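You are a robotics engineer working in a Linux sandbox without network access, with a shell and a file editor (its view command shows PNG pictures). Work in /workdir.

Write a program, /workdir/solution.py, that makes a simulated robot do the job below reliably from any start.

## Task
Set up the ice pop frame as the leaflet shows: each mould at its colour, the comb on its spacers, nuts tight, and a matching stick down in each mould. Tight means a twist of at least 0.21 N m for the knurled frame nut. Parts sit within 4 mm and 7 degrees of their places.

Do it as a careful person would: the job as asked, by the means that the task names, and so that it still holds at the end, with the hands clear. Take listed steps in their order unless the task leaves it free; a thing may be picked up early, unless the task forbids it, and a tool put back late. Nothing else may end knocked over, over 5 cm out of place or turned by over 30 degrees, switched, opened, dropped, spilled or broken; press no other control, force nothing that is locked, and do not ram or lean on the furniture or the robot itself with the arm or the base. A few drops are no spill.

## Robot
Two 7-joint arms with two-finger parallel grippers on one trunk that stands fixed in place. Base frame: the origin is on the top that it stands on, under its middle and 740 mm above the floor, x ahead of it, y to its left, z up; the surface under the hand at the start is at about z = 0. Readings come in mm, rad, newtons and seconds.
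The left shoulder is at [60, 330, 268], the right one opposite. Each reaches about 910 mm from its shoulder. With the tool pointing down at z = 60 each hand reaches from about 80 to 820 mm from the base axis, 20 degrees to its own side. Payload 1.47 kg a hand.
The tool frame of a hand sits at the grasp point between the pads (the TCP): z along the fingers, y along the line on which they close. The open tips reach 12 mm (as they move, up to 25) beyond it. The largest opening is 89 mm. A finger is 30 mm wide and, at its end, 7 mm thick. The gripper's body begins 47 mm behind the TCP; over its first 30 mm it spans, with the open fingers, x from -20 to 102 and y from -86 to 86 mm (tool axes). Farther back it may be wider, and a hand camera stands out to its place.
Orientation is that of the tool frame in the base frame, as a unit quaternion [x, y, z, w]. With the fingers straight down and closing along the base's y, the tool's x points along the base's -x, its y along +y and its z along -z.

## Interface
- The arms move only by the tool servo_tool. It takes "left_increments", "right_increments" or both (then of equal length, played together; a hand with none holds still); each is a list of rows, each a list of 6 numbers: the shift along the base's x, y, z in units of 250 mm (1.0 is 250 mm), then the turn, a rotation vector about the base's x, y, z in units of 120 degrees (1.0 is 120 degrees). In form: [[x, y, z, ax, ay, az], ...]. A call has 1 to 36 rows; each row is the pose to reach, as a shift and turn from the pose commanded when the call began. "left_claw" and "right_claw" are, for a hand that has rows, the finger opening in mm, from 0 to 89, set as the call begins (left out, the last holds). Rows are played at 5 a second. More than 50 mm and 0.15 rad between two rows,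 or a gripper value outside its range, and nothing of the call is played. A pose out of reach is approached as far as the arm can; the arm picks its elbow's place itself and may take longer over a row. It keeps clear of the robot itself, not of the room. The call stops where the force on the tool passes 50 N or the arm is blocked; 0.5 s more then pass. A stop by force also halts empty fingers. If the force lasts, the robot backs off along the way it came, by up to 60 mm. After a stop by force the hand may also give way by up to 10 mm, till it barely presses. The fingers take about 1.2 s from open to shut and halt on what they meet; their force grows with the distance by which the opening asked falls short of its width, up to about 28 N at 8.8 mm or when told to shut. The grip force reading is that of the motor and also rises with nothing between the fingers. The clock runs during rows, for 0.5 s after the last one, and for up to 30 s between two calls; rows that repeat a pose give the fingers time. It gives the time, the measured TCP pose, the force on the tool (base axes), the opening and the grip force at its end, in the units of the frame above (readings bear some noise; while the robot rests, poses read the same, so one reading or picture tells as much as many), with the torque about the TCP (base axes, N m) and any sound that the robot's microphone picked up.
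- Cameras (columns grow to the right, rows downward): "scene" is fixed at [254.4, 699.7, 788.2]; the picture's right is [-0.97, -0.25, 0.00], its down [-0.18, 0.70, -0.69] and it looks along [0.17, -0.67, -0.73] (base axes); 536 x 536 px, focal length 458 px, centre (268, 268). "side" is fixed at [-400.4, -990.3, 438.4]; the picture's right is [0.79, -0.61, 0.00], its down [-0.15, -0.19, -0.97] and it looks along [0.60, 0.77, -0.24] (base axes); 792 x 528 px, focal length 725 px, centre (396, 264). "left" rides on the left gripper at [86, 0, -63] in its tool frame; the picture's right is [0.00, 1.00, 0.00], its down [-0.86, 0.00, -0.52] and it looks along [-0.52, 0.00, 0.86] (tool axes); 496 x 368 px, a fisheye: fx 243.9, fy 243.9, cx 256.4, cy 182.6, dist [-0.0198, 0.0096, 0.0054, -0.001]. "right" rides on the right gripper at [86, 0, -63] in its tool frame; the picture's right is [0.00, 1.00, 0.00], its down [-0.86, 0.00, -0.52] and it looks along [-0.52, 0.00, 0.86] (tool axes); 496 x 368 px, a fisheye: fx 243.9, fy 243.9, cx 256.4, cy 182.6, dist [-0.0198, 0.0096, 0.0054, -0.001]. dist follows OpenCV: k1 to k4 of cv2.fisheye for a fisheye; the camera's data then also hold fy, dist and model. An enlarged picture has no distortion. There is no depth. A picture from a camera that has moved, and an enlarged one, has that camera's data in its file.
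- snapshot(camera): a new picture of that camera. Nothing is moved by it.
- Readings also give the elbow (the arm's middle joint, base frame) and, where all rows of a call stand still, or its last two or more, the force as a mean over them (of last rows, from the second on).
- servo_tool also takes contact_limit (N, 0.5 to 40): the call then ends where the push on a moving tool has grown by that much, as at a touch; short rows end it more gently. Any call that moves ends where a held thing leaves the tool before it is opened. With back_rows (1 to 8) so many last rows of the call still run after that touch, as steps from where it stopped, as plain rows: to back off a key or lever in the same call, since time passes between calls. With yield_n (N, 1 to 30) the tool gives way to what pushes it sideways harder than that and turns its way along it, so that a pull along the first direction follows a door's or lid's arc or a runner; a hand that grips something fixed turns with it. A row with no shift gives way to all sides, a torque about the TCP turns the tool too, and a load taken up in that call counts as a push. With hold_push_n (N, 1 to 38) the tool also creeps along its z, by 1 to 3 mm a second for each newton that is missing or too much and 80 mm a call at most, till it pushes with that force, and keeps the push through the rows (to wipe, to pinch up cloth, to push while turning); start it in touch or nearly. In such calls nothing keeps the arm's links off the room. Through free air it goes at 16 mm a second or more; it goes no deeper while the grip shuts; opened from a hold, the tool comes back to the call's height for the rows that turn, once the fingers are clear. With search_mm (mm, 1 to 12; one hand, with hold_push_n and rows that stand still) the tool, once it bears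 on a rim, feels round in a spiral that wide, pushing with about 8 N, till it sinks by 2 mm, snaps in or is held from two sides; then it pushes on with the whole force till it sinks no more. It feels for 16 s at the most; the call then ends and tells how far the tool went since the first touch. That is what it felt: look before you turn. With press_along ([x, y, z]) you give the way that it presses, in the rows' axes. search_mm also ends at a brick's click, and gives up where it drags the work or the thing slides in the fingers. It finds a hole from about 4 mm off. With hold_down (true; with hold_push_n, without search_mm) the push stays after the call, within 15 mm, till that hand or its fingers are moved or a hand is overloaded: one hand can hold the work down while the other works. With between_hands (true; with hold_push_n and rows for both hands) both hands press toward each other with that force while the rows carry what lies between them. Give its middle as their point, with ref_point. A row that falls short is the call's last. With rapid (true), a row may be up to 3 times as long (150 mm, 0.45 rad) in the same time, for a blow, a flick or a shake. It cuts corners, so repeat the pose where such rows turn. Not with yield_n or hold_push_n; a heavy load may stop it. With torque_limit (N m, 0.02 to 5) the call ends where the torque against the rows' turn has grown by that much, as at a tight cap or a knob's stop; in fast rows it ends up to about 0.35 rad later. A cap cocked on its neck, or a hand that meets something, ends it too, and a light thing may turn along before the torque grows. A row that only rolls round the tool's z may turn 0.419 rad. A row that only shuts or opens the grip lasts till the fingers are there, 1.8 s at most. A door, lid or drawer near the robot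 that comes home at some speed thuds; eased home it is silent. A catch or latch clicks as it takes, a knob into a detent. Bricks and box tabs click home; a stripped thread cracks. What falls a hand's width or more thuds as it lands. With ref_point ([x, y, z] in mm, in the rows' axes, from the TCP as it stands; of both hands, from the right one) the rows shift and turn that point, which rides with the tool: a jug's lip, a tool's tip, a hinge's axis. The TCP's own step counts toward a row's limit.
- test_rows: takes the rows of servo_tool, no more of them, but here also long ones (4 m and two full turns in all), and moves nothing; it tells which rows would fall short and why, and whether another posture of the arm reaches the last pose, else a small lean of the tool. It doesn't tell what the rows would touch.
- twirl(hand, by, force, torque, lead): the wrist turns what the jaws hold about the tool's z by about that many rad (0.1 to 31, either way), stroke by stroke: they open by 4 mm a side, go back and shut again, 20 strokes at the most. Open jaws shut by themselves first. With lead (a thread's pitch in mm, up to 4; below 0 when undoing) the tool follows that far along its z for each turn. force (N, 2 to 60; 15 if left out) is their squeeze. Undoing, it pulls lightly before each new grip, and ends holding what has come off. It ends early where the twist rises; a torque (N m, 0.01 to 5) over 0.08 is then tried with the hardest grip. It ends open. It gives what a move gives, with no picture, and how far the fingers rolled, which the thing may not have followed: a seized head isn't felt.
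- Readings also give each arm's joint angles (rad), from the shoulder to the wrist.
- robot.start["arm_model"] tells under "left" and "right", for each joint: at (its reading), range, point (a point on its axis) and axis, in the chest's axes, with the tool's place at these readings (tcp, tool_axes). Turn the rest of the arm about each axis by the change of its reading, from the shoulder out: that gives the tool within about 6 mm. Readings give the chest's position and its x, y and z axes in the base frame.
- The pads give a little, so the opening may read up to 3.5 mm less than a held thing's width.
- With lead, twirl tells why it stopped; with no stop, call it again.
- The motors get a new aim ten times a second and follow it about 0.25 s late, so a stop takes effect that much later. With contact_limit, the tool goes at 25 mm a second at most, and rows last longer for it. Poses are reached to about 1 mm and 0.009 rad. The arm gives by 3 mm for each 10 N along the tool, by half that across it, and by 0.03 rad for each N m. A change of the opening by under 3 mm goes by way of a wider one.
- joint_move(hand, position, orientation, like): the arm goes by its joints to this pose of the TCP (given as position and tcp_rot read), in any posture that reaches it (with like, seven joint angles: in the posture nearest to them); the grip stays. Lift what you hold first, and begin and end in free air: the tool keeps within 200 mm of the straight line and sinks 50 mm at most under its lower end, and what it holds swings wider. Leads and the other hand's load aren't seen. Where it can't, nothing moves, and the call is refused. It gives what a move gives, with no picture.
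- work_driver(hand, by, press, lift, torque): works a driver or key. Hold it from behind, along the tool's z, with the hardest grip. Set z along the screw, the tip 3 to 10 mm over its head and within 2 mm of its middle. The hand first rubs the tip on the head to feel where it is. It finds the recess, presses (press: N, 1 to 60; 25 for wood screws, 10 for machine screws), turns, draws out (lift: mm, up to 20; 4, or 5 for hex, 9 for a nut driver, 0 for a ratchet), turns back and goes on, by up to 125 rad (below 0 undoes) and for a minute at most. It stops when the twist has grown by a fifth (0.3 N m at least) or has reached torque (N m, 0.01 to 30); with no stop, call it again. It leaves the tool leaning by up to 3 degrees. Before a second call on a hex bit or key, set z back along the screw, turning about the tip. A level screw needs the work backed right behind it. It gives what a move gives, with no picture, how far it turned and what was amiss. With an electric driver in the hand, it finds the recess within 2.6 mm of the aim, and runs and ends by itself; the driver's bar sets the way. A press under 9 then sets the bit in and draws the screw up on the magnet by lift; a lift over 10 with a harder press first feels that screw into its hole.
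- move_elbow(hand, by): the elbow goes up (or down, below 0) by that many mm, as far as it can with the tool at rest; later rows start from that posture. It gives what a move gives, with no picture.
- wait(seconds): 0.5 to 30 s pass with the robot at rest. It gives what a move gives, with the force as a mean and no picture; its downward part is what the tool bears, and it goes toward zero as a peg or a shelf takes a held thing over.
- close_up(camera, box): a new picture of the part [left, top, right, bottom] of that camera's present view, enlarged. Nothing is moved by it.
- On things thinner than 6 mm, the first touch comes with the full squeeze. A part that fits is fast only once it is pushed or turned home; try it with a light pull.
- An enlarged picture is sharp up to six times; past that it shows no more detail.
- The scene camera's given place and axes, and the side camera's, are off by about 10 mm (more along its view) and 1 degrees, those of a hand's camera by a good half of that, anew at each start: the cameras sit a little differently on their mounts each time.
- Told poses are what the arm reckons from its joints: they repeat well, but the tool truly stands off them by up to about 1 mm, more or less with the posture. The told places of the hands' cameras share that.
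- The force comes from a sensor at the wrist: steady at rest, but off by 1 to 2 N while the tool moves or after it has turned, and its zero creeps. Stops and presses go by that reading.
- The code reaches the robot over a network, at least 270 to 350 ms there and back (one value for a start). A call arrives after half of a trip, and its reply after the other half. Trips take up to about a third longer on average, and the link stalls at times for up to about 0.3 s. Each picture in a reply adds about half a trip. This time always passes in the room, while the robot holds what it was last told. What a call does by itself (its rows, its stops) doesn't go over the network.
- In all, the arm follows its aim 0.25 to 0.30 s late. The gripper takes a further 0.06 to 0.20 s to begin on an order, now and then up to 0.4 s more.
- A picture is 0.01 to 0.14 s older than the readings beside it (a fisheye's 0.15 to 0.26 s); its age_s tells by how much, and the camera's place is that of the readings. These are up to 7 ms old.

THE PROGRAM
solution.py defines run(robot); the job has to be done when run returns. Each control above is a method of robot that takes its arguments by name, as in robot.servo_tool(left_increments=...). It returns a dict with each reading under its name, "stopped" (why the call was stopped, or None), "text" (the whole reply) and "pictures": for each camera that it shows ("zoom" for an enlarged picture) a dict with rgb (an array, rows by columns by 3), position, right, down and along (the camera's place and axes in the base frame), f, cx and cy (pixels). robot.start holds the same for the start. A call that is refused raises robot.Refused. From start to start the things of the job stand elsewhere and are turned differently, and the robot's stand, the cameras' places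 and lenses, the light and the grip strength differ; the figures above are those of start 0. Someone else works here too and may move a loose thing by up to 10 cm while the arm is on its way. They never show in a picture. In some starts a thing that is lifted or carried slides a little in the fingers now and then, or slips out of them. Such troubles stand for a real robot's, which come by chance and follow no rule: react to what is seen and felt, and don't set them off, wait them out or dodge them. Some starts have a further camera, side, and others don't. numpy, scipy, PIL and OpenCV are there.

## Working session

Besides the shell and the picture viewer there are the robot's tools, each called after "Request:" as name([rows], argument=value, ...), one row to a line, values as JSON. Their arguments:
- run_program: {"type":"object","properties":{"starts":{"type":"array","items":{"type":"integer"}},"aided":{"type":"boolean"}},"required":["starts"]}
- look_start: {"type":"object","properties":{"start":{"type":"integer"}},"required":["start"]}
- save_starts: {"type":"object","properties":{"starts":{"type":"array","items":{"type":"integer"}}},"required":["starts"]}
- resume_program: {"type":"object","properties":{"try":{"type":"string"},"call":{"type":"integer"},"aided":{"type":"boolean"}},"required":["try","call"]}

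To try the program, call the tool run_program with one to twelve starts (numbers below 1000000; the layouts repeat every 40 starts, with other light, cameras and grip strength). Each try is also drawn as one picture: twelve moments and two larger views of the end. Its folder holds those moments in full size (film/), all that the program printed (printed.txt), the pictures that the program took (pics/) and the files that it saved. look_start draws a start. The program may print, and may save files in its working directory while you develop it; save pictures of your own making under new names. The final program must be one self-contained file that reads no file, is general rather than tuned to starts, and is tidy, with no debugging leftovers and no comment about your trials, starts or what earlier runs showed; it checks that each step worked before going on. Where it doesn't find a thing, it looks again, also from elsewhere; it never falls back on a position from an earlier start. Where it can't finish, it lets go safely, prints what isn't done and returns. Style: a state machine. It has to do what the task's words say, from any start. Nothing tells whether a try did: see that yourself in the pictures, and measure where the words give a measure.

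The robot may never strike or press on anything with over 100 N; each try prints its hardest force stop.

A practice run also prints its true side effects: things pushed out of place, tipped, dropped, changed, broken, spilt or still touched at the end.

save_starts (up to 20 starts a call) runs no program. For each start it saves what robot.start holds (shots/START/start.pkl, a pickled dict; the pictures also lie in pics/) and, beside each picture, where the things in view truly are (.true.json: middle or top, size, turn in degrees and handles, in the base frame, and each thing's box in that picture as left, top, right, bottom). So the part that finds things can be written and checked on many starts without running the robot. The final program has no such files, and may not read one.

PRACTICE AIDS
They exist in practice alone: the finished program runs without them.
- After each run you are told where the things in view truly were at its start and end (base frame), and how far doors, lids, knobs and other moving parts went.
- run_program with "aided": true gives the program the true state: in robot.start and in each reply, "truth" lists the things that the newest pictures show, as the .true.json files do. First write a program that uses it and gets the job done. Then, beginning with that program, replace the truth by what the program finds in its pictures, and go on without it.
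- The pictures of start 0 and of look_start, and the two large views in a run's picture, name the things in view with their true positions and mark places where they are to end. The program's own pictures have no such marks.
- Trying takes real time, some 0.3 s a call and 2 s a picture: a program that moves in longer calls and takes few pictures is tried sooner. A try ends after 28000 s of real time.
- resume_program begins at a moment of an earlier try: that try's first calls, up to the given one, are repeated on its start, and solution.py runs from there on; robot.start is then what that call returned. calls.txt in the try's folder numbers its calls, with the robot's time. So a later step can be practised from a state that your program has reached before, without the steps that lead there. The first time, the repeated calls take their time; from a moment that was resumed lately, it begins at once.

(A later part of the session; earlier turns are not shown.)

```bash
cd /workdir && ls && wc -l src/*.py && cat build.py && cat ed.py
```

```text
bak
bev.py
build.py
cache.py
d10.py
d11.py
d12.py
d13.py
d14.py
d15.py
d16.py
d17.py
d18.py
d19.py
d2.py
d20.py
d21.py
d22.py
d23.py
d24.py
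d25.py
d26.py
d27.py
d28.py
d29.py
d3.py
d30.py
d31.py
d32.py
d33.py
d4.py
d5.py
d6.py
d7.py
d8.py
d9.py
dev.py
dims.py
e1.py
e2.py
e3.py
e4.py
e5.py
e6.py
ed.py
exp
fake.py
lay.py
lg.py
mkres.py
mont.py
ov.py
pics
runs
shots
solution.py
src
start0
top.py
tr.sh
tw.py
v
   177 src/a_geometry.py
   160 src/b_models.py
   314 src/c_vision.py
   252 src/d_search.py
    68 src/e_arm.py
   350 src/f_motion.py
    73 src/g_cell.py
   243 src/h_lookout.py
   266 src/i_grasp.py
   309 src/j_job.py
  2212 total
import glob,sys
src=''.join(open(f).read() for f in sorted(glob.glob('/workdir/src/*.py')))
for a in sys.argv[1:]: src+=open(f'/workdir/exp/{a}.py').read()
compile(src,'solution.py','exec');open('/workdir/solution.py','w').write(src);print(len(src.splitlines()),'lines')
import glob
def sub(old,new,count=1):
    hits=[f for f in sorted(glob.glob('/workdir/src/*.py')) if old in open(f).read()]
    assert len(hits)==1,(hits,old[:70]);s=open(hits[0]).read();assert s.count(old)==count,(s.count(old),old[:70])
    open(hits[0],'w').write(s.replace(old,new))
def span(a,b,new):
    hits=[f for f in sorted(glob.glob('/workdir/src/*.py')) if a in open(f).read()]
    assert len(hits)==1,(hits,a);s=open(hits[0]).read();assert s.count(a)==1,a
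    i=s.index(a);j=len(s) if b is None else s.index(b,i+len(a));open(hits[0],'w').write(s[:i]+new+s[j:])
```

```bash
cd /workdir && cat src/f_motion.py
```

```text
# ---------------------------------------------------------------- moving

CAMERA = shift([86, 0, -63]) @ turn(Y * -31.1 * DEG) @ turn(Z * np.pi / 2)
STAND_BALLS = np.array([[-10, 0, 25, 58], [-10, 0, 70, 52], [-85, 0, 85, 40]]
                       + [[-22 - 0.135 * z, 0, z, 27] for z in range(120, 1000, 30)])
JOINT_LEVERS = np.array([450, 500, 300, 400, 200, 270, 100])
OPEN = 89.0


class Trouble(Exception):
    """A step did not go as planned."""


class NoWay(Trouble):
    """An arm can't get to a pose."""


@functools.cache
def pointing_down(yaw, pitch=0.0):
    """The tool's axes with its x, the camera's side, toward yaw. Pitch lifts that side."""
    return turn(Z * yaw) @ turn(X * np.pi) @ turn(Y * pitch)


def blend(start, goal, share):
    return shift(share * (goal - start)[:3, 3]) @ about(start[:3, 3], share * turn_between(start, goal)) @ start


def between(start, goal, step=45.0):
    """Poses along the straight way from start to goal, at most a row apart."""
    count = int(max(norm((goal - start)[:3, 3]) / step, norm(turn_between(start, goal)) / 0.13)) + 1
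    return [blend(start, goal, k / count) for k in range(1, count + 1)]


def ball_gaps(balls, others):
    return (distance.cdist(balls[:, :3], others[:, :3]) - others[:, 3]).min(1, initial=np.inf) - balls[:, 3]


class Space:
    """The boxes of some bodies, and some balls, that are to be kept clear of."""

    def __init__(self, bodies, balls=NO_BALLS):
        boxes = [(inverse(body.pose @ pose), half, corner) for body in bodies for pose, half, corner in body.shape.boxes]
        boxes.append((shift(Z * 500), np.array([5000, 5000, 500]), 0))
        self.backs, self.halves, self.corners = map(np.array, zip(*boxes))
        self.balls = balls

    def box_gaps(self, points, which):
        backs, corners = self.backs[which], self.corners[which][:, None]
        out = np.abs(points @ backs[:, :3, :3].transpose(0, 2, 1) + backs[:, None, :3, 3]) - self.halves[which][:, None]
        x, y, z = out[..., 0] + corners, out[..., 1] + corners, out[..., 2]
        side = np.hypot(np.maximum(x, 0), np.maximum(y, 0)) + np.minimum(np.maximum(x, y), 0) - corners
        return np.hypot(np.maximum(side, 0), np.maximum(z, 0)) + np.minimum(np.maximum(side, z), 0)

    def gap(self, balls, enough=30.0, floor=True):
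        """How far these balls are from the nearest thing, up to what is enough."""
        middle = balls[:, :3].mean(0, keepdims=True)
        spread = np.max(norm(balls[:, :3] - middle) + balls[:, 3])
        near = self.box_gaps(middle, slice(None))[:, 0] < spread + enough
        near[-1] &= floor
        to_boxes = (self.box_gaps(balls[:, :3], near) - balls[:, 3]).min(initial=enough)
        return min(to_boxes, ball_gaps(balls, self.balls).min())


class Arm:
    """One arm with its hand and camera."""

    def __init__(self, cell, hand):
        self.cell, self.hand = cell, hand
        chest = shift(cell.readings["chest position"])
        chest[:3, :3] = np.transpose(cell.readings["chest axes"])
        self.linkage = Linkage(cell.readings["arm_model"][hand], chest)
        self.lens = cell.readings["pictures"][hand]
        self.mount = Mount()
        self.load = self.load_in_tool = None
        self.aim = self.pose

    def reading(self, name):
        return np.array(self.cell.readings[f"{self.hand}_{name}"], float)

    @property
    def pose(self):
        pose = shift(self.reading("position"))
        pose[:3, :3] = Rotation.from_quat(self.reading("tcp_rot")).as_matrix()
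        return pose

    @property
    def joints(self):
        return self.reading("joint angles")

    @property
    def opening(self):
        return float(np.clip(self.reading("gripper_width"), 0, OPEN))

    @property
    def other(self):
        return next(arm for arm in self.cell.arms if arm is not self)

    @property
    def is_gripping(self):
        return self.opening > 1.5 and self.reading("gripper_force") > 8

    def carried_balls(self):
        """Balls for the hand and its load, in the tool frame."""
        load = [move_balls(self.load_in_tool, shape_balls(self.load.shape))] if self.load else []
        return np.vstack([hand_balls(self.opening)] + load)

    def balls(self, joints):
        return np.vstack([self.linkage.balls(joints), move_balls(self.linkage.forward(joints)[0], self.carried_balls())])

    def gap(self, space, joints, carried):
        """How far the arm, with these balls at its tool, is from the room and from its own upper links."""
        links, carried = self.linkage.balls(joints), move_balls(self.linkage.forward(joints)[0], carried)
        folded = min(ball_gaps(carried, links[:9]).min() - 15, 200 * (2.62 - joints[5]))
        return min(space.gap(carried), space.gap(links[3:], 40) - 10, folded)

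    def swing(self, pose):
        """The bearing of the wrist from the shoulder, and the heading of the camera's side, for a pose."""
        bearing = heading(pose[:3, 3] - 250 * pose[:3, 2] - self.linkage.shoulder)
        return np.array([bearing, bearing + wrap(heading(pose[:3, 1]) + np.pi / 2 - bearing)])

    def effort(self, goal, start=None):
        """About how many seconds a move to this pose takes; more to reach backward, or behind the stand."""
        start = self.pose if start is None else start
        swing = self.swing(goal)
        seconds = max(*np.abs(swing - self.swing(start)) * [2.2, 1.5], norm(goal[:3, 3] - start[:3, 3]) / 200)
        inward = -np.sign(self.linkage.shoulder[1]) * swing[0]
        return seconds + 6 * max(0, abs(inward) - 1.4) + 30 * max(0, inward - 1.6)

    def picture(self, point=None, width=None, slope=1.0):
        """A view that is so many mm wide about a point, or else a wide one whose borders lie at that slope."""
        size, f = np.array(self.lens["rgb"].shape[1::-1]), self.lens["f"]
        centre = np.array([self.lens["cx"], 0.0])
        if point is not None:
            local = apply(inverse(self.pose @ CAMERA @ self.mount.pose), point)
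            centre += [0, self.lens["cy"]] + f * np.arctan2(norm(local[:2]), local[2]) * unit(local[:2])
            slope = min(slope, width / 2 / norm(local))
        half = min(f * np.arctan(np.sqrt(2) * slope) / np.sqrt(2), size[1] / 2)
        centre = np.clip(centre, half, size - half)
        reply = self.cell.call("close_up", camera=self.hand, box=[int(v) for v in (*(centre - half), *(centre + half))])
        hand = [Body(shape, self.pose @ pose) for shape in (FINGER, KNUCKLE) for pose in finger_poses(self.opening)]
        balls = np.vstack([self.linkage.balls(self.joints), self.other.balls(self.other.joints), STAND_BALLS[9:]])
        return View(reply["pictures"]["zoom"], self.mount, hand + [Body(PALM, self.pose)] + self.cell.trunk, balls)

    def picture_of(self, part):
        return self.picture(part.bulk, 600 if part.kind is COMBS else 170, slope=1.4)

    def rows(self, poses):
        start = self.aim
        rows = [[*(pose[:3, 3] - start[:3, 3]) / 250, *turn_between(start, pose) / (120 * DEG)] for pose in poses]
        return {f"{self.hand}_increments": np.array(rows).tolist()}

    def one_call(self, poses):
        """As many of these poses as one call can take."""
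        start = self.pose
        return list(itertools.takewhile(lambda pose: norm(turn_between(start, pose)) < 3.0, poses[:34]))

    def play(self, poses, claw=None, **options):
        """Takes the tool through these poses. Returns why it was stopped, or None."""
        if claw is not None:
            options[f"{self.hand}_claw"] = float(claw)
        stopped = self.cell.call("servo_tool", **self.rows(poses), **options)["stopped"]
        off = norm(self.pose[:3, 3] - poses[-1][:3, 3]) > 2.5 or norm(turn_between(self.pose, poses[-1])) > 0.02
        self.aim = blend(poses[-1], self.pose, 1.0 if stopped or off else 0.2)
        if self.load and not self.is_gripping:
            self.cell.call("wait", seconds=1.5)
        if self.load and ("left the tool" in (stopped or "") or not self.is_gripping):
            raise Trouble(f"the {self.load} slipped out of the fingers")
        return stopped

    def grip_to(self, opening):
        self.play([self.aim], opening)

    def can_reach(self, poses):
        return "fall short" not in self.cell.call("test_rows", **self.rows(poses))["text"]

    def confirm(self, poses):
        if not self.can_reach(poses):
            raise NoWay(f"the {self.hand} hand would fall short")

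    def move(self, poses, claw=None):
        """Plays poses through free air, and makes sure that the last one was reached."""
        stopped = self.play(poses, claw)
        if stopped or norm(self.pose[:3, 3] - poses[-1][:3, 3]) > 8 or norm(turn_between(self.pose, poses[-1])) > 0.06:
            raise Trouble(stopped or f"the {self.hand} hand fell short")

    def lift_clear(self):
        """Lifts the load clear of what is round it: straight up, or else the way that the hand came."""
        space, balls = self.cell.space(self.load), self.load.balls()
        height = next((height for height in range(10, 130, 5) if space.gap(balls + [0, 0, height, 0]) > 12), 130)
        ways = [between(self.aim, shift(way * height) @ self.aim, 20) for way in (Z, -self.aim[:3, 2])]
        self.move(ways[0] if self.can_reach(ways[0]) else ways[1])

    def back_out(self):
        """Lets go, and draws the hand back from whatever is near it."""
        if self.is_gripping or self.opening < 1.5:
            self.grip_to(min(self.opening + 8, OPEN))
        if self.pose[2, 3] < 220:
            self.play(between(self.aim, self.aim @ shift(-Z * 50)), contact_limit=10)

    def raised(self, joints, z):
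        """The angles with the tool at height z, drawn in or let out as far as the arm's reach needs."""
        pose = self.linkage.forward(joints)[0]
        out = unit((pose[:3, 3] - self.linkage.shoulder) * [1, 1, 0])
        for stretch in (0, -50, 50, -130):
            angles = self.linkage.follow(joints, shift(Z * (z - pose[2, 3]) + out * stretch) @ pose, swivel=0.0)
            if angles is not None:
                return angles
        return joints

    def stations(self, knots):
        """Joint angles along straight lines between these knots, half a row apart, with a rest at each knot."""
        path = []
        for start, end in zip(knots, knots[1:]):
            poses = [self.linkage.forward(joints)[0] for joints in np.linspace(start, end, 9)]
            rows = np.cumsum([0] + [max(norm(b[:3, 3] - a[:3, 3]) / 42, norm(turn_between(a, b)) / 0.128, 1e-6)
                                    for a, b in zip(poses, poses[1:])])
            if rows[-1] > 0.03:
                shares = np.interp(np.linspace(0, rows[-1], 2 * int(rows[-1]) + 3), rows, np.linspace(0, 1, 9))
                path += [start + share * (end - start) for share in shares[1:]] + [end, end]
        return path[:-2] or [knots[-1]] * 2

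    def route(self, end, space):
        """The best way to these joint angles, straight or up, over and down, or None."""
        start, carried = self.joints, self.carried_balls()
        least = min(4, *[self.gap(space, joints, carried) for joints in (start, end)]) - 0.7
        top = max(self.linkage.forward(joints)[0][2, 3] for joints in (start, end))
        best, best_cost = None, np.inf
        for rise in (None, 0, 35, 80, 140, 220):
            knots = [start, end] if rise is None else [start, *[self.raised(q, top + rise) for q in (start, end)], end]
            path = self.stations(knots)
            cost = len(path)
            for joints in path:
                gap = self.gap(space, joints, carried) if cost < best_cost else -np.inf
                cost += np.square(max(0, 26 - gap) / 7) if gap > least else np.inf
            if cost < best_cost:
                best, best_cost = path, cost
        return best

    def detour(self, end, space):
        """A way to these joint angles round whatever is in between, grown at random from both ends, or None."""
        start, carried, dice = self.linkage.posture(self.pose), self.carried_balls(), np.random.default_rng(0)
        ends = np.array([self.joints if start is None else start, end])
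        least = np.array([self.gap(space, joints, carried) - 1 for joints in ends])

        def is_free(joints):
            out = (self.linkage.forward(joints)[1][4] - self.linkage.shoulder) @ turn(Z * self.linkage.sense * joints[0])[:3, 0]
            needed = min(14, *(least + 25 * np.abs(joints - ends).max(1)))
            return out > 75 and self.gap(space, joints, carried) > needed

        def is_open(a, b):
            return all(map(is_free, np.linspace(b, a, 2 + int(np.abs((a - b) * JOINT_LEVERS).sum() / 25))[:-1]))

        trees = [[[joints]] for joints in ends]
        for _ in range(500):
            target = dice.uniform([ends[:, 0].min() - 0.6, -1.1, 0, 0.8, 0, -0.5, -2.8],
                                  [ends[:, 0].max() + 0.6, 0.8, 0, 2.8, 0, 0.5, 2.8])
            target[5] += np.pi - target[1] - target[3]
            reached = []
            for tree in sorted(trees, key=len):
                chain = min(tree, key=lambda chain: norm((chain[-1] - target) * JOINT_LEVERS))
                if not reached:
                    target = chain[-1] + (target - chain[-1]) * min(1, 120 / norm((target - chain[-1]) * JOINT_LEVERS))
                if not is_open(chain[-1], target):
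                    break
                tree.append(chain + [target])
                reached.append(tree)
            if len(reached) == 2:
                rest, knots = trees[0][-1][1:] + trees[1][-1][-2::-1], [ends[0]]
                while rest:
                    skip = next((k for k in range(len(rest) - 1, 0, -1) if is_open(knots[-1], rest[k])), 0)
                    knots, rest = knots + [rest[skip]], rest[skip + 1:]
                return self.stations(knots)
        return None

    def drive(self, path, goal, claw=None, onward=()):
        """Follows a route. Where the elbow would stray too far from it, the arm first takes the planned posture."""
        rows = [(joints, self.linkage.forward(joints)[0]) for joints in path[1:-1:2]] + [(path[-1], goal)]
        space = self.cell.space(self.load, balls=self.other.balls(self.other.joints))
        while rows:
            usable = max(1, self.rows_in_posture(space, rows))
            poses = self.one_call([pose for _, pose in rows[:usable]])
            if len(poses) > 3:
                self.confirm(poses)
            self.move(poses, claw)
            planned, rows = rows[len(poses) - 1][0], rows[len(poses):]
            ahead = rows[:6] or [(self.linkage.follow(planned, pose, swivel=0.0), pose) for pose in onward]
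            if self.rows_in_posture(space, ahead) < len(ahead):
                self.take_posture(planned, poses[-1])
        if onward:
            self.confirm(onward)

    def take_posture(self, joints, pose):
        self.cell.call("joint_move", hand=self.hand, position=pose[:3, 3].tolist(), like=joints.tolist(),
                       orientation=Rotation.from_matrix(pose[:3, :3]).as_quat().tolist())
        self.aim = self.pose

    def rows_in_posture(self, space, rows):
        """How many of these rows the arm can take with its links close enough to the planned ones."""
        joints = self.joints
        for count, (planned, pose) in enumerate(rows):
            joints = self.linkage.follow(joints, pose)
            if joints is None or planned is None:
                return count
            links = self.linkage.balls(joints)[3:]
            off = norm(links - self.linkage.balls(planned)[3:]).max()
            if off > 230 or (off > 30 and space.gap(links) < 22):
                return count
        return len(rows)

    def travel(self, goal, claw=None, onward=()):
        """Goes to a pose in free air, from which the onward poses can be reached. The other arm makes way."""
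        end, space = self.linkage.posture(goal), self.cell.space(self.load)
        path = None if end is None else self.route(end, space) or self.detour(end, space)
        if not path:
            raise NoWay(f"no free way for the {self.hand} arm")
        postures = path[::-2] + [self.linkage.follow(end, pose) for pose in [*onward, shift(Z * 40) @ goal]]
        self.other.make_way(np.vstack([self.balls(joints) for joints in postures if joints is not None]))
        self.drive(path, goal, claw, onward)

    def gap_to(self, joints, swept):
        """How far the arm is from the balls that the other one sweeps. Its shoulder can't leave, and needs less room."""
        gaps = ball_gaps(self.balls(joints), swept)
        return min(gaps[3:].min(), 1.5 * gaps[:3].min())

    def make_way(self, swept):
        """Parks the arm clear of these balls, and well away from the work, unless it is clear already."""
        if self.gap_to(self.joints, swept) > 45:
            return
        space = self.cell.space(self.load, balls=self.other.balls(self.other.joints))
        roll = np.clip(self.joints[6], -2.5, 2.5)
        postures = [np.array([bearing, shoulder, 0, elbow, 0, np.pi - shoulder - elbow, roll])
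                    for bearing in np.arange(-160, 161, 20) * DEG
                    for shoulder, elbow in ((-0.5, 2.35), (0.0, 1.9), (0.3, 1.2), (-0.7, 1.9))]
        work = swept[:, :3].mean(0)
        postures.sort(key=lambda joints: np.abs(joints - self.joints).max()
                      - min(norm(self.linkage.forward(joints)[0][:3, 3] - work), 750) / 280)
        parkings = [(joints, self.gap_to(joints, swept)) for joints in postures
                    if self.gap(space, joints, self.carried_balls()) > 15]
        parkings.sort(key=lambda pair: -min(pair[1], 100) // 10)
        for way, count in ((self.route, 12), (self.detour, 2)):
            for joints, gap in parkings[:count]:
                if gap > 25 and (path := way(joints, space)):
                    with contextlib.suppress(NoWay):
                        self.drive(path, self.linkage.forward(joints)[0])
                        if self.gap_to(self.joints, swept) < min(gap - 5, 60):
                            self.take_posture(joints, self.aim)
                        return
        raise NoWay(f"the {self.hand} arm can't make way")
```

```bash
cd /workdir && cat src/j_job.py
```

```text
# ---------------------------------------------------------------- the job

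SEATINGS = {MOULDS: (10.0, PLATE_TOP), SPACERS: (PLATE_TOP, STUD_TOP), COMBS: (102.0, STUD_TOP),
            NUTS: (121.5, STUD_TOP), STICKS: (38.0, 114.0)}
LOOSE = {MOULDS: 8, SPACERS: 5, COMBS: 4, NUTS: 3.5, STICKS: 3}
THREAD_PITCH, THREAD_RUN = 1.25, 7.5
TWIST = 0.36
PATIENCE = 25


class Seat:
    """A place in the frame for one part. The part's foot enters it at the mouth and ends at the height."""

    def __init__(self, cell, kind, colour, x):
        self.cell, self.kind, self.colour, self.x = cell, kind, colour, x
        self.height, self.mouth = SEATINGS[kind]
        self.run_down, self.tight = 0.0, False

    def __str__(self):
        return f"{self.colour} {self.kind.name} at {self.x:+.0f} mm"

    @property
    def part(self):
        return next((part for part in self.cell.riders if part.seat is self), None)

    @property
    def done(self):
        return self.part is not None and (self.tight or self.kind is not NUTS)

    @property
    def pose(self):
        base = self.cell.frame.pose
        for part in self.cell.riders:
            if part.kind is COMBS and self.kind is STICKS:
                base = part.pose @ shift(-Z * part.seat.height)
        return base @ shift([self.x, 0, self.height])

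    def poses(self, step=15):
        step = step if self.kind.is_round else 360 if self.kind is COMBS else 180
        return [self.pose @ turn(Z * yaw * DEG) for yaw in range(0, 360, step)]

    def nearest(self, pose):
        return max(self.poses(1), key=lambda seated: seated[:3, 0] @ pose[:3, 0])

    def holds(self, part):
        """Whether this part sits here. A nut does so anywhere on its thread."""
        if (part.kind, part.colour) != (self.kind, self.colour):
            return False
        off = part.bulk - apply(self.pose, part.kind.middle)
        if self.kind is NUTS:
            off[2] -= np.clip(off[2], -THREAD_RUN, 2)
        askew = turn_between(part.pose, self.nearest(part.pose)) * [1, 1, 0.5]
        return norm(off) < 3.5 and norm(askew) < 6 * DEG

    def take(self, part):
        part.pose = shift(-Z * self.run_down) @ self.nearest(part.pose)
        part.seat, part.at_rest = self, True


def seats_for(cell, labels):
    """All seats, in the leaflet's order."""
    seats = []
    for kind, colour, count in PARTS:
        places = [x for x, label in zip(SLOTS, labels) if label == colour] or (STUDS if count == 2 else [0.0])
        seats += [Seat(cell, kind, colour, x) for x in places]
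    return seats


def next_transfer(cell, parts, seats, shunned):
    """The best move toward filling these seats: straight in, by way of the table, or first of a part in the way."""
    on_frame = [part for part in parts if Space([cell.frame]).gap(part.balls(), floor=False) < 25 < part.bulk[2] - 50]
    pairs = min((list(zip(parts, order)) for order in itertools.permutations(seats)),
                key=lambda pairs: sum(norm(part.middle - seat.pose[:3, 3]) ** 2 - 1e7 * (part.seat is seat)
                                      for part, seat in pairs))
    pairs = [(part, seat) for part, seat in pairs if part in on_frame] or pairs
    planners = [(GripPlanner(cell, part, shunned), seat) for part, seat in pairs]
    plans = [planner.plan_into(seat) for planner, seat in planners]
    if not any(plans):
        plans = [planner.plan_aside(seat.pose[:3, 3]) for planner, seat in planners if not planner.part.seat]
    if any(plans):
        return cheapest(plans)
    for planner, _ in planners:
        for blocker in planner.blockers():
            if plan := GripPlanner(cell, blocker, shunned).plan_aside(blocker.middle):
                return plan
    for part, _ in pairs:
        cell.things.remove(part)
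    raise Trouble(f"the {parts[0]} can't be gripped as it seems to lie")


class Job:
    """The state machine. Each state is a method that does one step, checks it, and returns the next state."""

    def __init__(self, robot):
        self.cell = Cell(robot)
        self.lookout = Lookout(self.cell)
        self.shunned = []
        self.transfer = None
        self.most_done = self.tries = 0

    def run(self):
        state = self.survey
        while state:
            try:
                state = state()
            except Trouble as trouble:
                print(f"Trouble in '{state.__name__}': {trouble}")
                self.tries += 1
                state = self.recover if self.tries < PATIENCE else self.give_up

    def survey(self):
        self.cell.seats = seats_for(self.cell, self.lookout.survey())
        return self.choose

    def choose(self):
        """Plans the next transfer for the first step of the leaflet that isn't done."""
        cell = self.cell
        self.transfer = None
        for seat, part in itertools.product(cell.seats, cell.parts()):
            if not seat.part and not part.seat and seat.holds(part):
                seat.take(part)
        seats = [seat for seat in cell.seats if not seat.done]
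        done = len(cell.seats) - len(seats)
        self.tries, self.most_done = (0, done) if done > self.most_done else (self.tries + 1, self.most_done)
        if self.tries >= PATIENCE:
            return self.give_up
        if not seats:
            return self.inspect
        kind, colour = seats[0].kind, seats[0].colour
        seats = [seat for seat in seats if seat.kind is kind and seat.colour == colour]
        parts = [part for part in cell.parts(kind, colour) if not part.seat or part.seat in seats]
        if not parts:
            raise Trouble(f"no {colour} {kind.name} is in sight")
        for part in parts:
            if not part.at_rest and not part.studied:
                self.lookout.study(part)
                return self.choose
        self.transfer = next_transfer(cell, parts, seats, self.shunned)
        return self.approach

    def approach(self):
        """Takes the open hand over the part, and looks whether it is still there."""
        plan, cell = self.transfer, self.cell
        arm, part, grip, pick = plan.arm, plan.part, plan.grip, plan.pick
        try:
            arm.travel(grip.backed_off(pick), grip.opening, between(grip.backed_off(pick), pick))
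        except NoWay:
            self.shunned.append((arm, pick))
            return self.choose
        view = arm.picture_of(part)
        if part.refit([view], cell.things, span=10) < SEEN or self.lookout.doubts([view], part):
            raise Trouble(f"the {part} isn't where it was")
        self.lookout.check_around(view, part.bulk)
        moved = norm((plan.pick - pick)[:3, 3]) > 5 or norm(turn_between(pick, plan.pick)) > 0.12
        if moved or GripPlanner(cell, part, []).tightness(arm, grip, plan.pick) == np.inf:
            return self.choose
        return self.grip

    def grip(self):
        plan = self.transfer
        arm, part, grip = plan.arm, plan.part, plan.grip
        last = [plan.pick @ shift(-Z * back) for back in (7, 3, 0)]
        first = plan.pick @ shift(Z * (8 - grip.standoff))
        arm.play([first] + between(first, last[0]) + last[1:], contact_limit=5)
        if norm((arm.pose - plan.pick)[:3, 3]) > 3:
            raise Trouble(f"the fingers met something on the way to the {part}")
        if isinstance(grip, Hook):
            return self.drag
        if part.seat:
            return self.tighten
        arm.grip_to(0)
        if not -4 < arm.opening - grip.width < 3:
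            raise Trouble(f"the {part} isn't between the fingers")
        arm.load, arm.load_in_tool = part, inverse(grip.in_part)
        return self.carry

    def carry(self):
        plan, arm = self.transfer, self.transfer.arm
        arm.lift_clear()
        above = shift(Z * (plan.depth + (18 if plan.seat else 30))) @ plan.place
        arm.travel(above, onward=between(above, plan.place))
        return self.aim

    def drag(self):
        plan, arm = self.transfer, self.transfer.arm
        if arm.play(between(arm.aim, plan.goal @ plan.grip.in_part), contact_limit=12):
            raise Trouble(f"the {plan.part} caught on something")
        return self.release

    def aim(self):
        """Finds, from one place, how the part sits in the fingers and where its seat is."""
        plan, arm = self.transfer, self.transfer.arm
        wide = arm.picture_of(plan.part)
        close = arm.picture(plan.part.middle, min(2.6 * plan.part.shape.radius + 25, 130))
        seen = self.lookout.fit_load(arm, [close, wide], roll=0.3 + abs(plan.grip.roll) / 3)
        if plan.seat:
            if not seen:
                raise Trouble(f"the {plan.part} isn't seen in the fingers")
            if not self.lookout.fit_frame([wide]):
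                raise Trouble("the frame isn't where it was")
            plan.goal = plan.seat.nearest(plan.goal)
        return self.lower

    def lower(self):
        """Lowers the part onto its goal, slowly where it enters the seat and where it comes to rest."""
        plan, arm, depth = self.transfer, self.transfer.arm, self.transfer.depth
        heights = np.r_[np.arange(depth + 4, depth - 6, -2.0), np.arange(depth - 9, 3, -5.0), 1.5]
        heights = [height for height in heights if 1 < height < plan.short + 1] + [-0.5]
        poses = [shift(Z * height) @ plan.place for height in heights]
        arm.play(between(arm.aim, poses[0]) + poses[1:], contact_limit=7)
        return self.feel if plan.seat and plan.short > LOOSE[plan.part.kind] else self.release

    def feel(self):
        """Where the part has stopped short of its seat, presses it lightly, and then feels round for the way in."""
        plan, arm, short = self.transfer, self.transfer.arm, self.transfer.short
        for search in ({}, {"search_mm": 4}):
            arm.play([arm.aim] * 7, hold_push_n=8, press_along=[0, 0, -1], **search)
            arm.aim = arm.pose
            if plan.short < max(short - 3, LOOSE[plan.part.kind]):
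                plan.goal = shift(-Z * plan.short) @ plan.part.pose
                return self.lower
        raise Trouble(f"the {plan.part} doesn't go into its seat")

    def tighten(self):
        """Runs a nut down by some turns. It is tight if it takes the full twist at the end of its thread."""
        plan, arm, seat = self.transfer, self.transfer.arm, self.transfer.seat
        reply = self.cell.call("twirl", hand=arm.hand, by=11 * STROKE, lead=THREAD_PITCH, torque=TWIST)
        seat.run_down = min(THREAD_RUN, seat.run_down + THREAD_PITCH * reply["fingers rolled"] / (2 * np.pi))
        seat.tight = "rose to the torque" in (reply["stopped"] or "")
        if seat.tight and seat.run_down < THREAD_RUN - 3:
            print(f"The {seat} binds, and is turned back.")
            turns = seat.run_down / THREAD_PITCH + 1
            seat.run_down, seat.tight = 0.0, False
            self.cell.call("twirl", hand=arm.hand, by=-2 * np.pi * turns, lead=-THREAD_PITCH, torque=2 * TWIST)
        arm.aim = arm.pose
        plan.goal = shift(-Z * seat.run_down) @ seat.nearest(plan.goal)
        return self.release

    def release(self):
        plan, arm = self.transfer, self.transfer.arm
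        arm.load = None
        arm.grip_to(plan.grip.opening)
        if stopped := arm.play(between(arm.aim, plan.grip.backed_off(arm.aim), 20)):
            raise Trouble(stopped)
        return self.check

    def check(self):
        """Looks whether the part stays where it was put."""
        plan, part, things = self.transfer, self.transfer.part, self.cell.things
        part.pose, part.at_rest = plan.goal, plan.seat is None
        view = plan.arm.picture_of(part)
        if plan.seat:
            self.lookout.fit_frame([view])
        if part.refit([view], things, span=4) < SEEN or (plan.seat and not plan.seat.holds(part)):
            raise Trouble(f"the {part} isn't where it was put")
        if plan.seat:
            plan.seat.take(part)
            fit([view], [part.freedom()], things, (3, 2))
        return self.choose

    def recover(self):
        """Sets down what is still held, or else frees the hand and looks anew where the trouble was."""
        plan, cell = self.transfer, self.cell
        if not cell.seats:
            return self.survey
        if not plan:
            self.lookout.rescan(cell.frame.middle)
            return self.choose
        arm, part = plan.arm, plan.part
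        self.shunned.append((arm, plan.place if arm.load else plan.pick))
        cell.call("wait", seconds=1.5)
        if arm.load and arm.is_gripping and not part.seat:
            plan.seat, plan.goal = None, GripPlanner(cell, part, self.shunned).place_aside(arm, plan.grip)
            return self.carry
        arm.load = part.seat = self.transfer = None
        cell.things.remove(part)
        arm.back_out()
        self.lookout.rescan(part.bulk)
        return self.choose

    def inspect(self):
        """Looks over the finished frame from both sides, which also leaves the hands clear of it."""
        cell, views = self.cell, []
        for _ in range(3):
            self.lookout.look(apply(cell.frame.pose, [[x, 0, 110] for x in SLOTS]), 290, views, pitches=(0, -20))
        self.lookout.follow_frame(views)
        amiss = [part for part in cell.riders if self.lookout.doubts(views, part)]
        for part in amiss:
            cell.things.remove(part)
        if amiss:
            raise Trouble(f"the {amiss[0]} isn't in its seat")
        print("The frame is set up.")

    def give_up(self):
        """Lowers what is held until it rests on something, lets go, and tells what is left to do."""
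        for arm in self.cell.arms:
            with contextlib.suppress(Trouble):
                if arm.load:
                    arm.play(between(arm.aim, shift(-Z * arm.load.heights.min()) @ arm.aim), contact_limit=4)
            arm.load = None
            with contextlib.suppress(Trouble):
                arm.back_out()
        print("Not done:", ", ".join(str(seat) for seat in self.cell.seats if not seat.done) or "the whole job")


def run(robot):
    Job(robot).run()
```

```bash
cd /workdir && cat src/i_grasp.py src/g_cell.py
```

```text
# ---------------------------------------------------------------- planning grips

STROKE = 120 * DEG


class Grip:
    """One way to hold a part: the tool's pose in the part's frame, as the fingers close and once they hold it.

    The hand may pitch about the line between its pads, stand aside of that line, or come in with a slight roll.
    """

    def __init__(self, kind, place, width, pitch, depth, play, aside, roll):
        self.width, self.opening = width, min(width + 2 * play, OPEN)
        self.pitch, self.roll = pitch, roll
        self.is_coaxial = pitch == aside == roll == 0 and place[2, 2] > 0.9
        on_line = place @ pointing_down(0, pitch * DEG)
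        reach = [aside, 0, depth - tip_reach(width)]
        self.in_part = self.at_pick = on_line @ shift(reach)
        if roll:
            low_tip = [0, np.sign(roll) * (self.opening / 2 + 3.7), tip_reach(width)]
            self.at_pick = self.in_part @ about(low_tip, X * roll * DEG)
        self.standoff = 28 + min(45, depth - ((kind.shape.corners - place[:3, 3]) @ on_line[:3, 2]).min())
        self.cost = (4 * kind.depths.index(depth) + 2 * (width != kind.widths[0]) + 5 * (self.opening < width + 10)
                     + 6 * (kind is COMBS and pitch != 0) + 8 * (aside != 0) + 0.7 * abs(roll))

    def backed_off(self, pose):
        return pose @ shift(-Z * self.standoff)


class Hook(Grip):
    """The lower corners of two leaning finger tips, set in neighbouring funnels of the comb to draw it to one side."""

    def __init__(self, x, side, lean, camera_up):
        self.width = self.opening = SLOTS[1] - SLOTS[0] - 7.3
        self.pitch, self.roll, self.standoff = camera_up * lean, 0, 35
        self.cost = abs(x) / 8 + abs(lean - 22) / 2
        rise = max(1.5, (4.7 - 11 * np.sin(lean * DEG)) / np.cos(lean * DEG))
        self.in_part = self.at_pick = (shift([x, 2.5 * side, COMB_TOP + rise])
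                                       @ pointing_down(-side * camera_up * np.pi / 2, self.pitch * DEG)
                                       @ shift([10.5 * camera_up, 0, 4.5 - tip_reach(self.opening)]))


@functools.cache
def grips_of(kind):
    places = [(flat(0, 0, yaw * DEG, kind.grip_height), width) for yaw, width in kind.widths.items()]
    length = kind.shape.high[2]
    if length < OPEN:
        places += [(shift(Z * length / 2) @ turn(X * side * np.pi / 2), length) for side in (-1, 1)]
    holds = list(itertools.product(places, range(-180, 180, 10)))
    variants = [(7, 0, 0), (3.5, 0, 0)]
    if kind is MOULDS:
        variants += [(3.5, 0, side * roll) for side in (-1, 1) for roll in (5, 10)]
        at_foot = [(flat(0, 0, yaw * DEG, 22), width - 10) for yaw, width in kind.widths.items()]
        holds += itertools.product(at_foot, [side * pitch for side in (-1, 1) for pitch in range(80, 160, 10)])
    else:
        variants += [(3.5, side * 9, 0) for side in (-1, 1)]
    return [Grip(kind, *place, pitch, depth, *variant)
            for (place, pitch), depth, variant in itertools.product(holds, kind.depths, variants)]


class Transfer:
    """A plan to take a part by a grip and set it down at a goal, which is its seat or a place on the way."""

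    def __init__(self, arm, part, grip, goal, cost):
        self.arm, self.part, self.grip, self.goal, self.cost = arm, part, grip, goal, cost
        self.seat = None

    @property
    def pick(self):
        return self.part.pose @ self.grip.at_pick

    @property
    def place(self):
        return self.goal @ inverse(self.arm.load_in_tool)

    @property
    def short(self):
        return self.part.pose[2, 3] - self.goal[2, 3]

    @property
    def depth(self):
        return self.seat.mouth - self.seat.height if self.seat else 0.0


def cheapest(plans):
    return min((plan for plan in plans if plan and plan.cost < np.inf), key=lambda plan: plan.cost, default=None)


def lean_cost(down):
    """A cost for a tool whose z has this downward part."""
    lean = np.arccos(np.clip(down, -1, 1))
    return np.where(lean < 75 * DEG, 5 * lean + 5 * lean ** 2, np.inf)


def lean_costs(kind, pose, goal):
    """For each grip of a kind, what it costs to take a part from this pose and what to set it down at that goal."""
    grips = grips_of(kind)
    return (lean_cost(-np.array([grip.at_pick[:3, 2] for grip in grips]) @ pose[2, :3]) + [grip.cost for grip in grips],
            lean_cost(-np.array([grip.in_part[:3, 2] for grip in grips]) @ goal[2, :3]))


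class GripPlanner:
    """Weighs the ways of taking one part and setting it down. Poses at which an arm has failed are shunned."""

    def __init__(self, cell, part, shunned, *left_out):
        self.cell, self.part, self.shunned = cell, part, shunned
        self.space = cell.space(part, *left_out)
        self.rests = [rest for rest in part.kind.rests if part.kind is not STICKS or tilt_of(rest)]
        self.known = {}

    def tightness(self, arm, grip, pose):
        """A cost for how little room the arm has at this pose and on its way out; endless where it has none."""
        key = arm.hand, grip.opening, np.int32(np.rint(100 * pose)).tobytes()
            self.known[key] = self.weigh(arm, grip, pose)

    def weigh(self, arm, grip, pose):
        balls = hand_balls(grip.opening)
        stages = [(0, balls), (0, hand_balls(grip.width)), (12, balls), (25, balls)]
        if any(self.space.gap(move_balls(pose @ shift(-Z * back), hand), 5) < 1 for back, hand in stages):
            return np.inf
        gap = np.inf
        for place in (shift(Z * 8) @ pose, grip.backed_off(pose)):
            joints = arm.linkage.posture(place)
            gap = -np.inf if joints is None else min(gap, arm.gap(self.space, joints, balls))
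            if gap < 1:
                return np.inf
        hand = move_balls(pose, balls)
        to_trunk = ball_gaps(hand, self.cell.trunk_balls).min()
        to_other = ball_gaps(hand, arm.other.linkage.column()[-1:]).min()
        failures = sum(20 if norm(turn_between(pose, at)) < 0.3 else 6
                       for other, at in self.shunned if arm is other and norm((pose - at)[:3, 3]) < 25)
        return np.square(max(0, 9 - gap) / 2) + max(0, 40 - to_trunk) / 3 + max(0, 110 - to_other) / 12 + failures

    def best_goal(self, arm, grip, pick, goals, limit=np.inf):
        """The cheapest of these goals (each a cost and a pose) for a part that is held by this grip."""
        lean = lean_cost(-goals[0][1][2, :3] @ grip.in_part[:3, 2])
        options = [(cost + lean + 0.4 * arm.effort(goal @ grip.in_part, pick), goal)
                   for cost, goal in goals if cost + lean < limit]
        best = limit, None
        for cost, goal in sorted(options, key=lambda option: option[0]):
            if cost >= best[0]:
                break
            best = min(best, (cost + self.tightness(arm, grip, goal @ grip.in_part), goal), key=lambda option: option[0])
        return best

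    def plan(self, goals, arms=None):
        """The cheapest transfer to one of these goals, or None."""
        if not goals:
            return None
        grips = grips_of(self.part.kind)
        now, later = lean_costs(self.part.kind, self.part.pose, goals[0][1])
        later += min(cost for cost, _ in goals)
        best, limit = None, np.inf
        for k, arm in itertools.product(np.argsort(now + later), arms or self.cell.arms):
            if now[k] + later[k] >= limit - 1:
                break
            pick = self.part.pose @ grips[k].at_pick
            cost = now[k] + 0.4 * arm.effort(pick)
            if cost + later[k] < limit:
                cost += self.tightness(arm, grips[k], pick)
            if cost + later[k] < limit:
                rest, goal = self.best_goal(arm, grips[k], pick, goals, limit - cost)
                if goal is not None:
                    limit = cost + rest
                    best = Transfer(arm, self.part, grips[k], goal, limit)
        return best

    def handiest(self, point):
        """The arm that reaches a point best: the nearer one, unless it is hemmed in."""
        return min(self.cell.arms, key=lambda arm: norm(arm.linkage.shoulder - point)
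                   - 3 * min(self.space.box_gaps(arm.linkage.shoulder[None], slice(None)).min(), 265))

    def free_places(self, arms, toward, rest):
        """Goals on open parts of the table that these arms reach, on the way toward a point."""
        cell, part = self.cell, self.part
        steps = [np.arange(90 - side / 2, side / 2 - 90, 20.0) for side in TABLE_SIZE]
        points = apply(cell.table.pose, [[x, y, 3] for x, y in itertools.product(*steps)])
        room = np.minimum(self.space.box_gaps(points, slice(-1)).min(0),
                          ball_gaps(np.pad(points, ((0, 0), (0, 1))), self.space.balls) - 40)
        costs = np.square(np.maximum(0, 85 - room) / 14) + (norm(points - part.middle) + norm(points - toward)) / 130
        for arm in arms:
            costs += np.square(np.maximum(0, np.abs(norm((points - arm.linkage.shoulder)[:, :2]) - 430) - 170) / 25)
        costs[room < 38] = np.inf
        lowest = apply(rest, part.shape.corners)[:, 2].min()
        lying = shift(-apply(rest, part.shape.middle) * [1, 1, 0] - Z * lowest) @ rest
        goals = []
        while costs.min() < np.inf and len(goals) < 140:
            point = points[costs.argmin()]
            poses = [flat(*point[:2], yaw * DEG) @ lying for yaw in range(0, 360, 30)]
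            goals += [(costs.min(), pose) for pose in poses
                      if self.space.gap(move_balls(pose, shape_balls(part.shape)), floor=False) > 12]
            costs[norm(points - point) < 90] = np.inf
        if tilt_of(rest):
            grips = grips_of(part.kind)
            grips = [grips[k] for k in np.argsort(np.add(*lean_costs(part.kind, rest, np.eye(4))))[:3]]
            goals = [(cost + min(30, *[self.tightness(arm, grip, goal @ grip.at_pick) for arm in arms for grip in grips]),
                      goal) for cost, goal in goals]
        return goals

    def plan_into(self, seat):
        plan = self.plan_twirl() if self.part.seat is seat else self.plan([(0, pose) for pose in seat.poses()])
        if plan:
            plan.seat = seat
        return plan

    def plan_twirl(self):
        """A grip along a nut's axis with room for the wrist's strokes, or None."""
        part, plans = self.part, []
        for arm, grip in itertools.product(self.cell.arms, grips_of(part.kind)):
            pose = part.pose @ grip.in_part
            joints = arm.linkage.posture(pose @ turn(Z * STROKE / 2)) if grip.is_coaxial and not grip.cost else None
            if joints is not None and abs(joints[6]) < 1.5:
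                room = [self.tightness(arm, grip, pose @ turn(Z * angle)) for angle in np.linspace(0, STROKE, 5)]
                plans.append(Transfer(arm, part, grip, part.pose, max(room) + joints[6] ** 2 + 0.4 * arm.effort(pose)))
        return cheapest(plans)

    def place_aside(self, arm, grip):
        """An open place on the table for a part that is already held."""
        for rest in self.rests:
            goals = self.free_places([arm], self.part.middle, rest)
            if goals and (goal := self.best_goal(arm, grip, arm.pose, goals)[1]) is not None:
                return goal
        raise NoWay(f"there is no place to set the {self.part} down")

    def plan_aside(self, toward):
        """A transfer to an open place on the table, in the best of the part's rests that can be reached."""
        for rest in self.rests:
            if plan := cheapest(self.plan(self.free_places({arm, self.handiest(toward)}, toward, rest), [arm])
                                for arm in self.cell.arms):
                return plan
        return self.plan_drag() if self.part.kind is COMBS else None

    def blockers(self):
        """The loose parts that have to go before this one can be taken; none if that wouldn't help."""
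        cell, part = self.cell, self.part
        near = sorted((other for other in cell.parts() if other is not part and not other.seat),
                      key=lambda other: Space([other]).gap(part.balls(), 300, floor=False))
        for count in (1, 2, 4, 8):
            if plan := GripPlanner(cell, part, self.shunned, *near[:count]).plan([(0, part.pose)]):
                hand = np.vstack([move_balls(plan.pick @ shift(-Z * back), hand_balls(plan.grip.opening))
                                  for back in (0, 15, 30)])
                return [other for other in near[:count] if Space([other]).gap(hand, floor=False) < 9]
        return []

    def plan_drag(self):
        """A transfer that draws the comb along the table, to where a hand has room to grip it."""
        part, options, plans = self.part, [], []
        grips = [grip for grip in grips_of(COMBS) if grip.is_coaxial]
        least = min(0, self.space.gap(part.balls(), floor=False))
        for far, side, along in itertools.product(range(12, 80, 6), (-1, 1), range(-60, 61, 15)):
            half_way, goal = [part.pose @ shift([share * along, share * side * far, 0]) for share in (0.5, 1)]
            room = max(self.space.gap(move_balls(goal @ grip.at_pick, hand_balls(grip.opening)), floor=False)
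                       for grip in grips)
            gap = min(self.space.gap(move_balls(pose, shape_balls(COMB)), floor=False) for pose in (half_way, goal))
            if room > 3 and gap > least:
                options.append(((far + abs(along)) / 10 + max(0, 12 - room) + max(0, 12 - gap), side, goal))
        options.sort(key=lambda option: option[0])
        for (cost, side, goal), x, arm in itertools.product(options[:6], (0, -48, 48), self.cell.arms):
            for hook in (Hook(x, side, lean, camera_up) for lean in (22, 16, 12, 32) for camera_up in (1, -1)):
                tightness = sum(self.tightness(arm, hook, pose @ hook.in_part) for pose in (part.pose, goal))
                plans.append(Transfer(arm, part, hook, goal, cost + tightness + hook.cost))
        return cheapest(plans)


# ---------------------------------------------------------------- the robot and what it knows of the room

class Cell:
    """The robot, and the things that it has found."""

    def __init__(self, robot):
        self.robot = robot
        self.readings = dict(robot.start)
        self.arms = [Arm(self, hand) for hand in HANDS]
        self.trunk = [Body(STAND, np.eye(4))] + [Body(COLUMN, flat(*arm.linkage.shoulder[:2], 0)) for arm in self.arms]
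        self.trunk_balls = np.vstack([STAND_BALLS] + [arm.linkage.column() for arm in self.arms])
        self.table = self.frame = None
        self.things, self.seats = [], []

    def call(self, name, **arguments):
        try:
            reply = getattr(self.robot, name)(**arguments)
        except self.robot.Refused as refusal:
            raise Trouble(f"{name} was refused: {refusal}") from None
        self.readings.update(reply)
        for arm in self.arms:
            if arm.load:
                arm.load.pose = arm.pose @ arm.load_in_tool
        return reply

    def space(self, *left_out, balls=NO_BALLS):
        bodies = [body for body in self.things + self.trunk + [self.table] if body and body not in left_out]
        return Space(bodies, np.vstack([self.trunk_balls, balls]) + [0, 0, 0, 12])

    def parts(self, kind=None, colour=None):
        return [thing for thing in self.things
                if isinstance(thing, Part) and kind in (None, thing.kind) and colour in (None, thing.colour)]

    @property
    def riders(self):
        """The parts that sit in the frame."""
        return [part for part in self.parts() if part.seat]

    def table_points(self):
        steps = [np.linspace(-side / 2 + 50, side / 2 - 50, int(side / 70)) for side in TABLE_SIZE]
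        points = apply(self.table.pose, [[x, y, 15] for x, y in itertools.product(*steps)])
        return points[distance.cdist(points, [arm.linkage.shoulder for arm in self.arms]).min(1) < 850]

    def go_to_see(self, points, far, earlier=(), arms=None, pitches=(28,)):
        """Takes a camera to where it adds most to the earlier views of these points. Returns its arm."""
        points, options = np.array(points, float), []
        sights = [(unit(view.eye - points), view.holds(view.project(points)), view.shows(points, self.things), view)
                  for view in earlier]
        aims = points[::max(1, len(points) // 25)]
        for arm, aim, yaw, pitch in itertools.product(arms or self.arms, aims, np.arange(0, 360, 30) * DEG, pitches):
            camera = pointing_down(yaw, pitch * DEG) @ CAMERA
            camera[:3, 3] = aim - far * camera[:3, 2]
            local = apply(inverse(camera), points)
            worth = 1.0 * np.all(np.abs(local[:, :2] / local[:, 2:] + [0, 0.3]) < [0.9, 0.55], axis=1)
            for ray, in_field, shown, view in sights:
                alike = np.exp(12 * (np.sum(unit(camera[:3, 3] - points) * ray, axis=1) - 1))
                worth *= (1 - 0.45 * shown) * (1 - 0.7 * alike * in_field)
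                if view.mount is arm.mount:
                    worth *= 1 - 0.2 * max(0, view.told[:3, 0] @ camera[:3, 0]) ** 2
            tool = camera @ inverse(CAMERA)
            effort = arm.effort(tool)
            crowded = ball_gaps(move_balls(tool, PALM_BALLS), arm.other.linkage.balls(arm.other.joints)).min() < 120
            options.append((worth.sum() / (7 + effort + 3 * crowded), arm, tool))
        space = self.space(*[arm.load for arm in self.arms])
        for _, arm, tool in sorted(options, key=lambda option: -option[0]):
            joints = arm.linkage.posture(tool)
            if joints is not None and arm.gap(space, joints, arm.carried_balls()) > 25:
                with contextlib.suppress(NoWay):
                    arm.travel(tool)
                    return arm
        raise NoWay("no camera can get a view of it")
```

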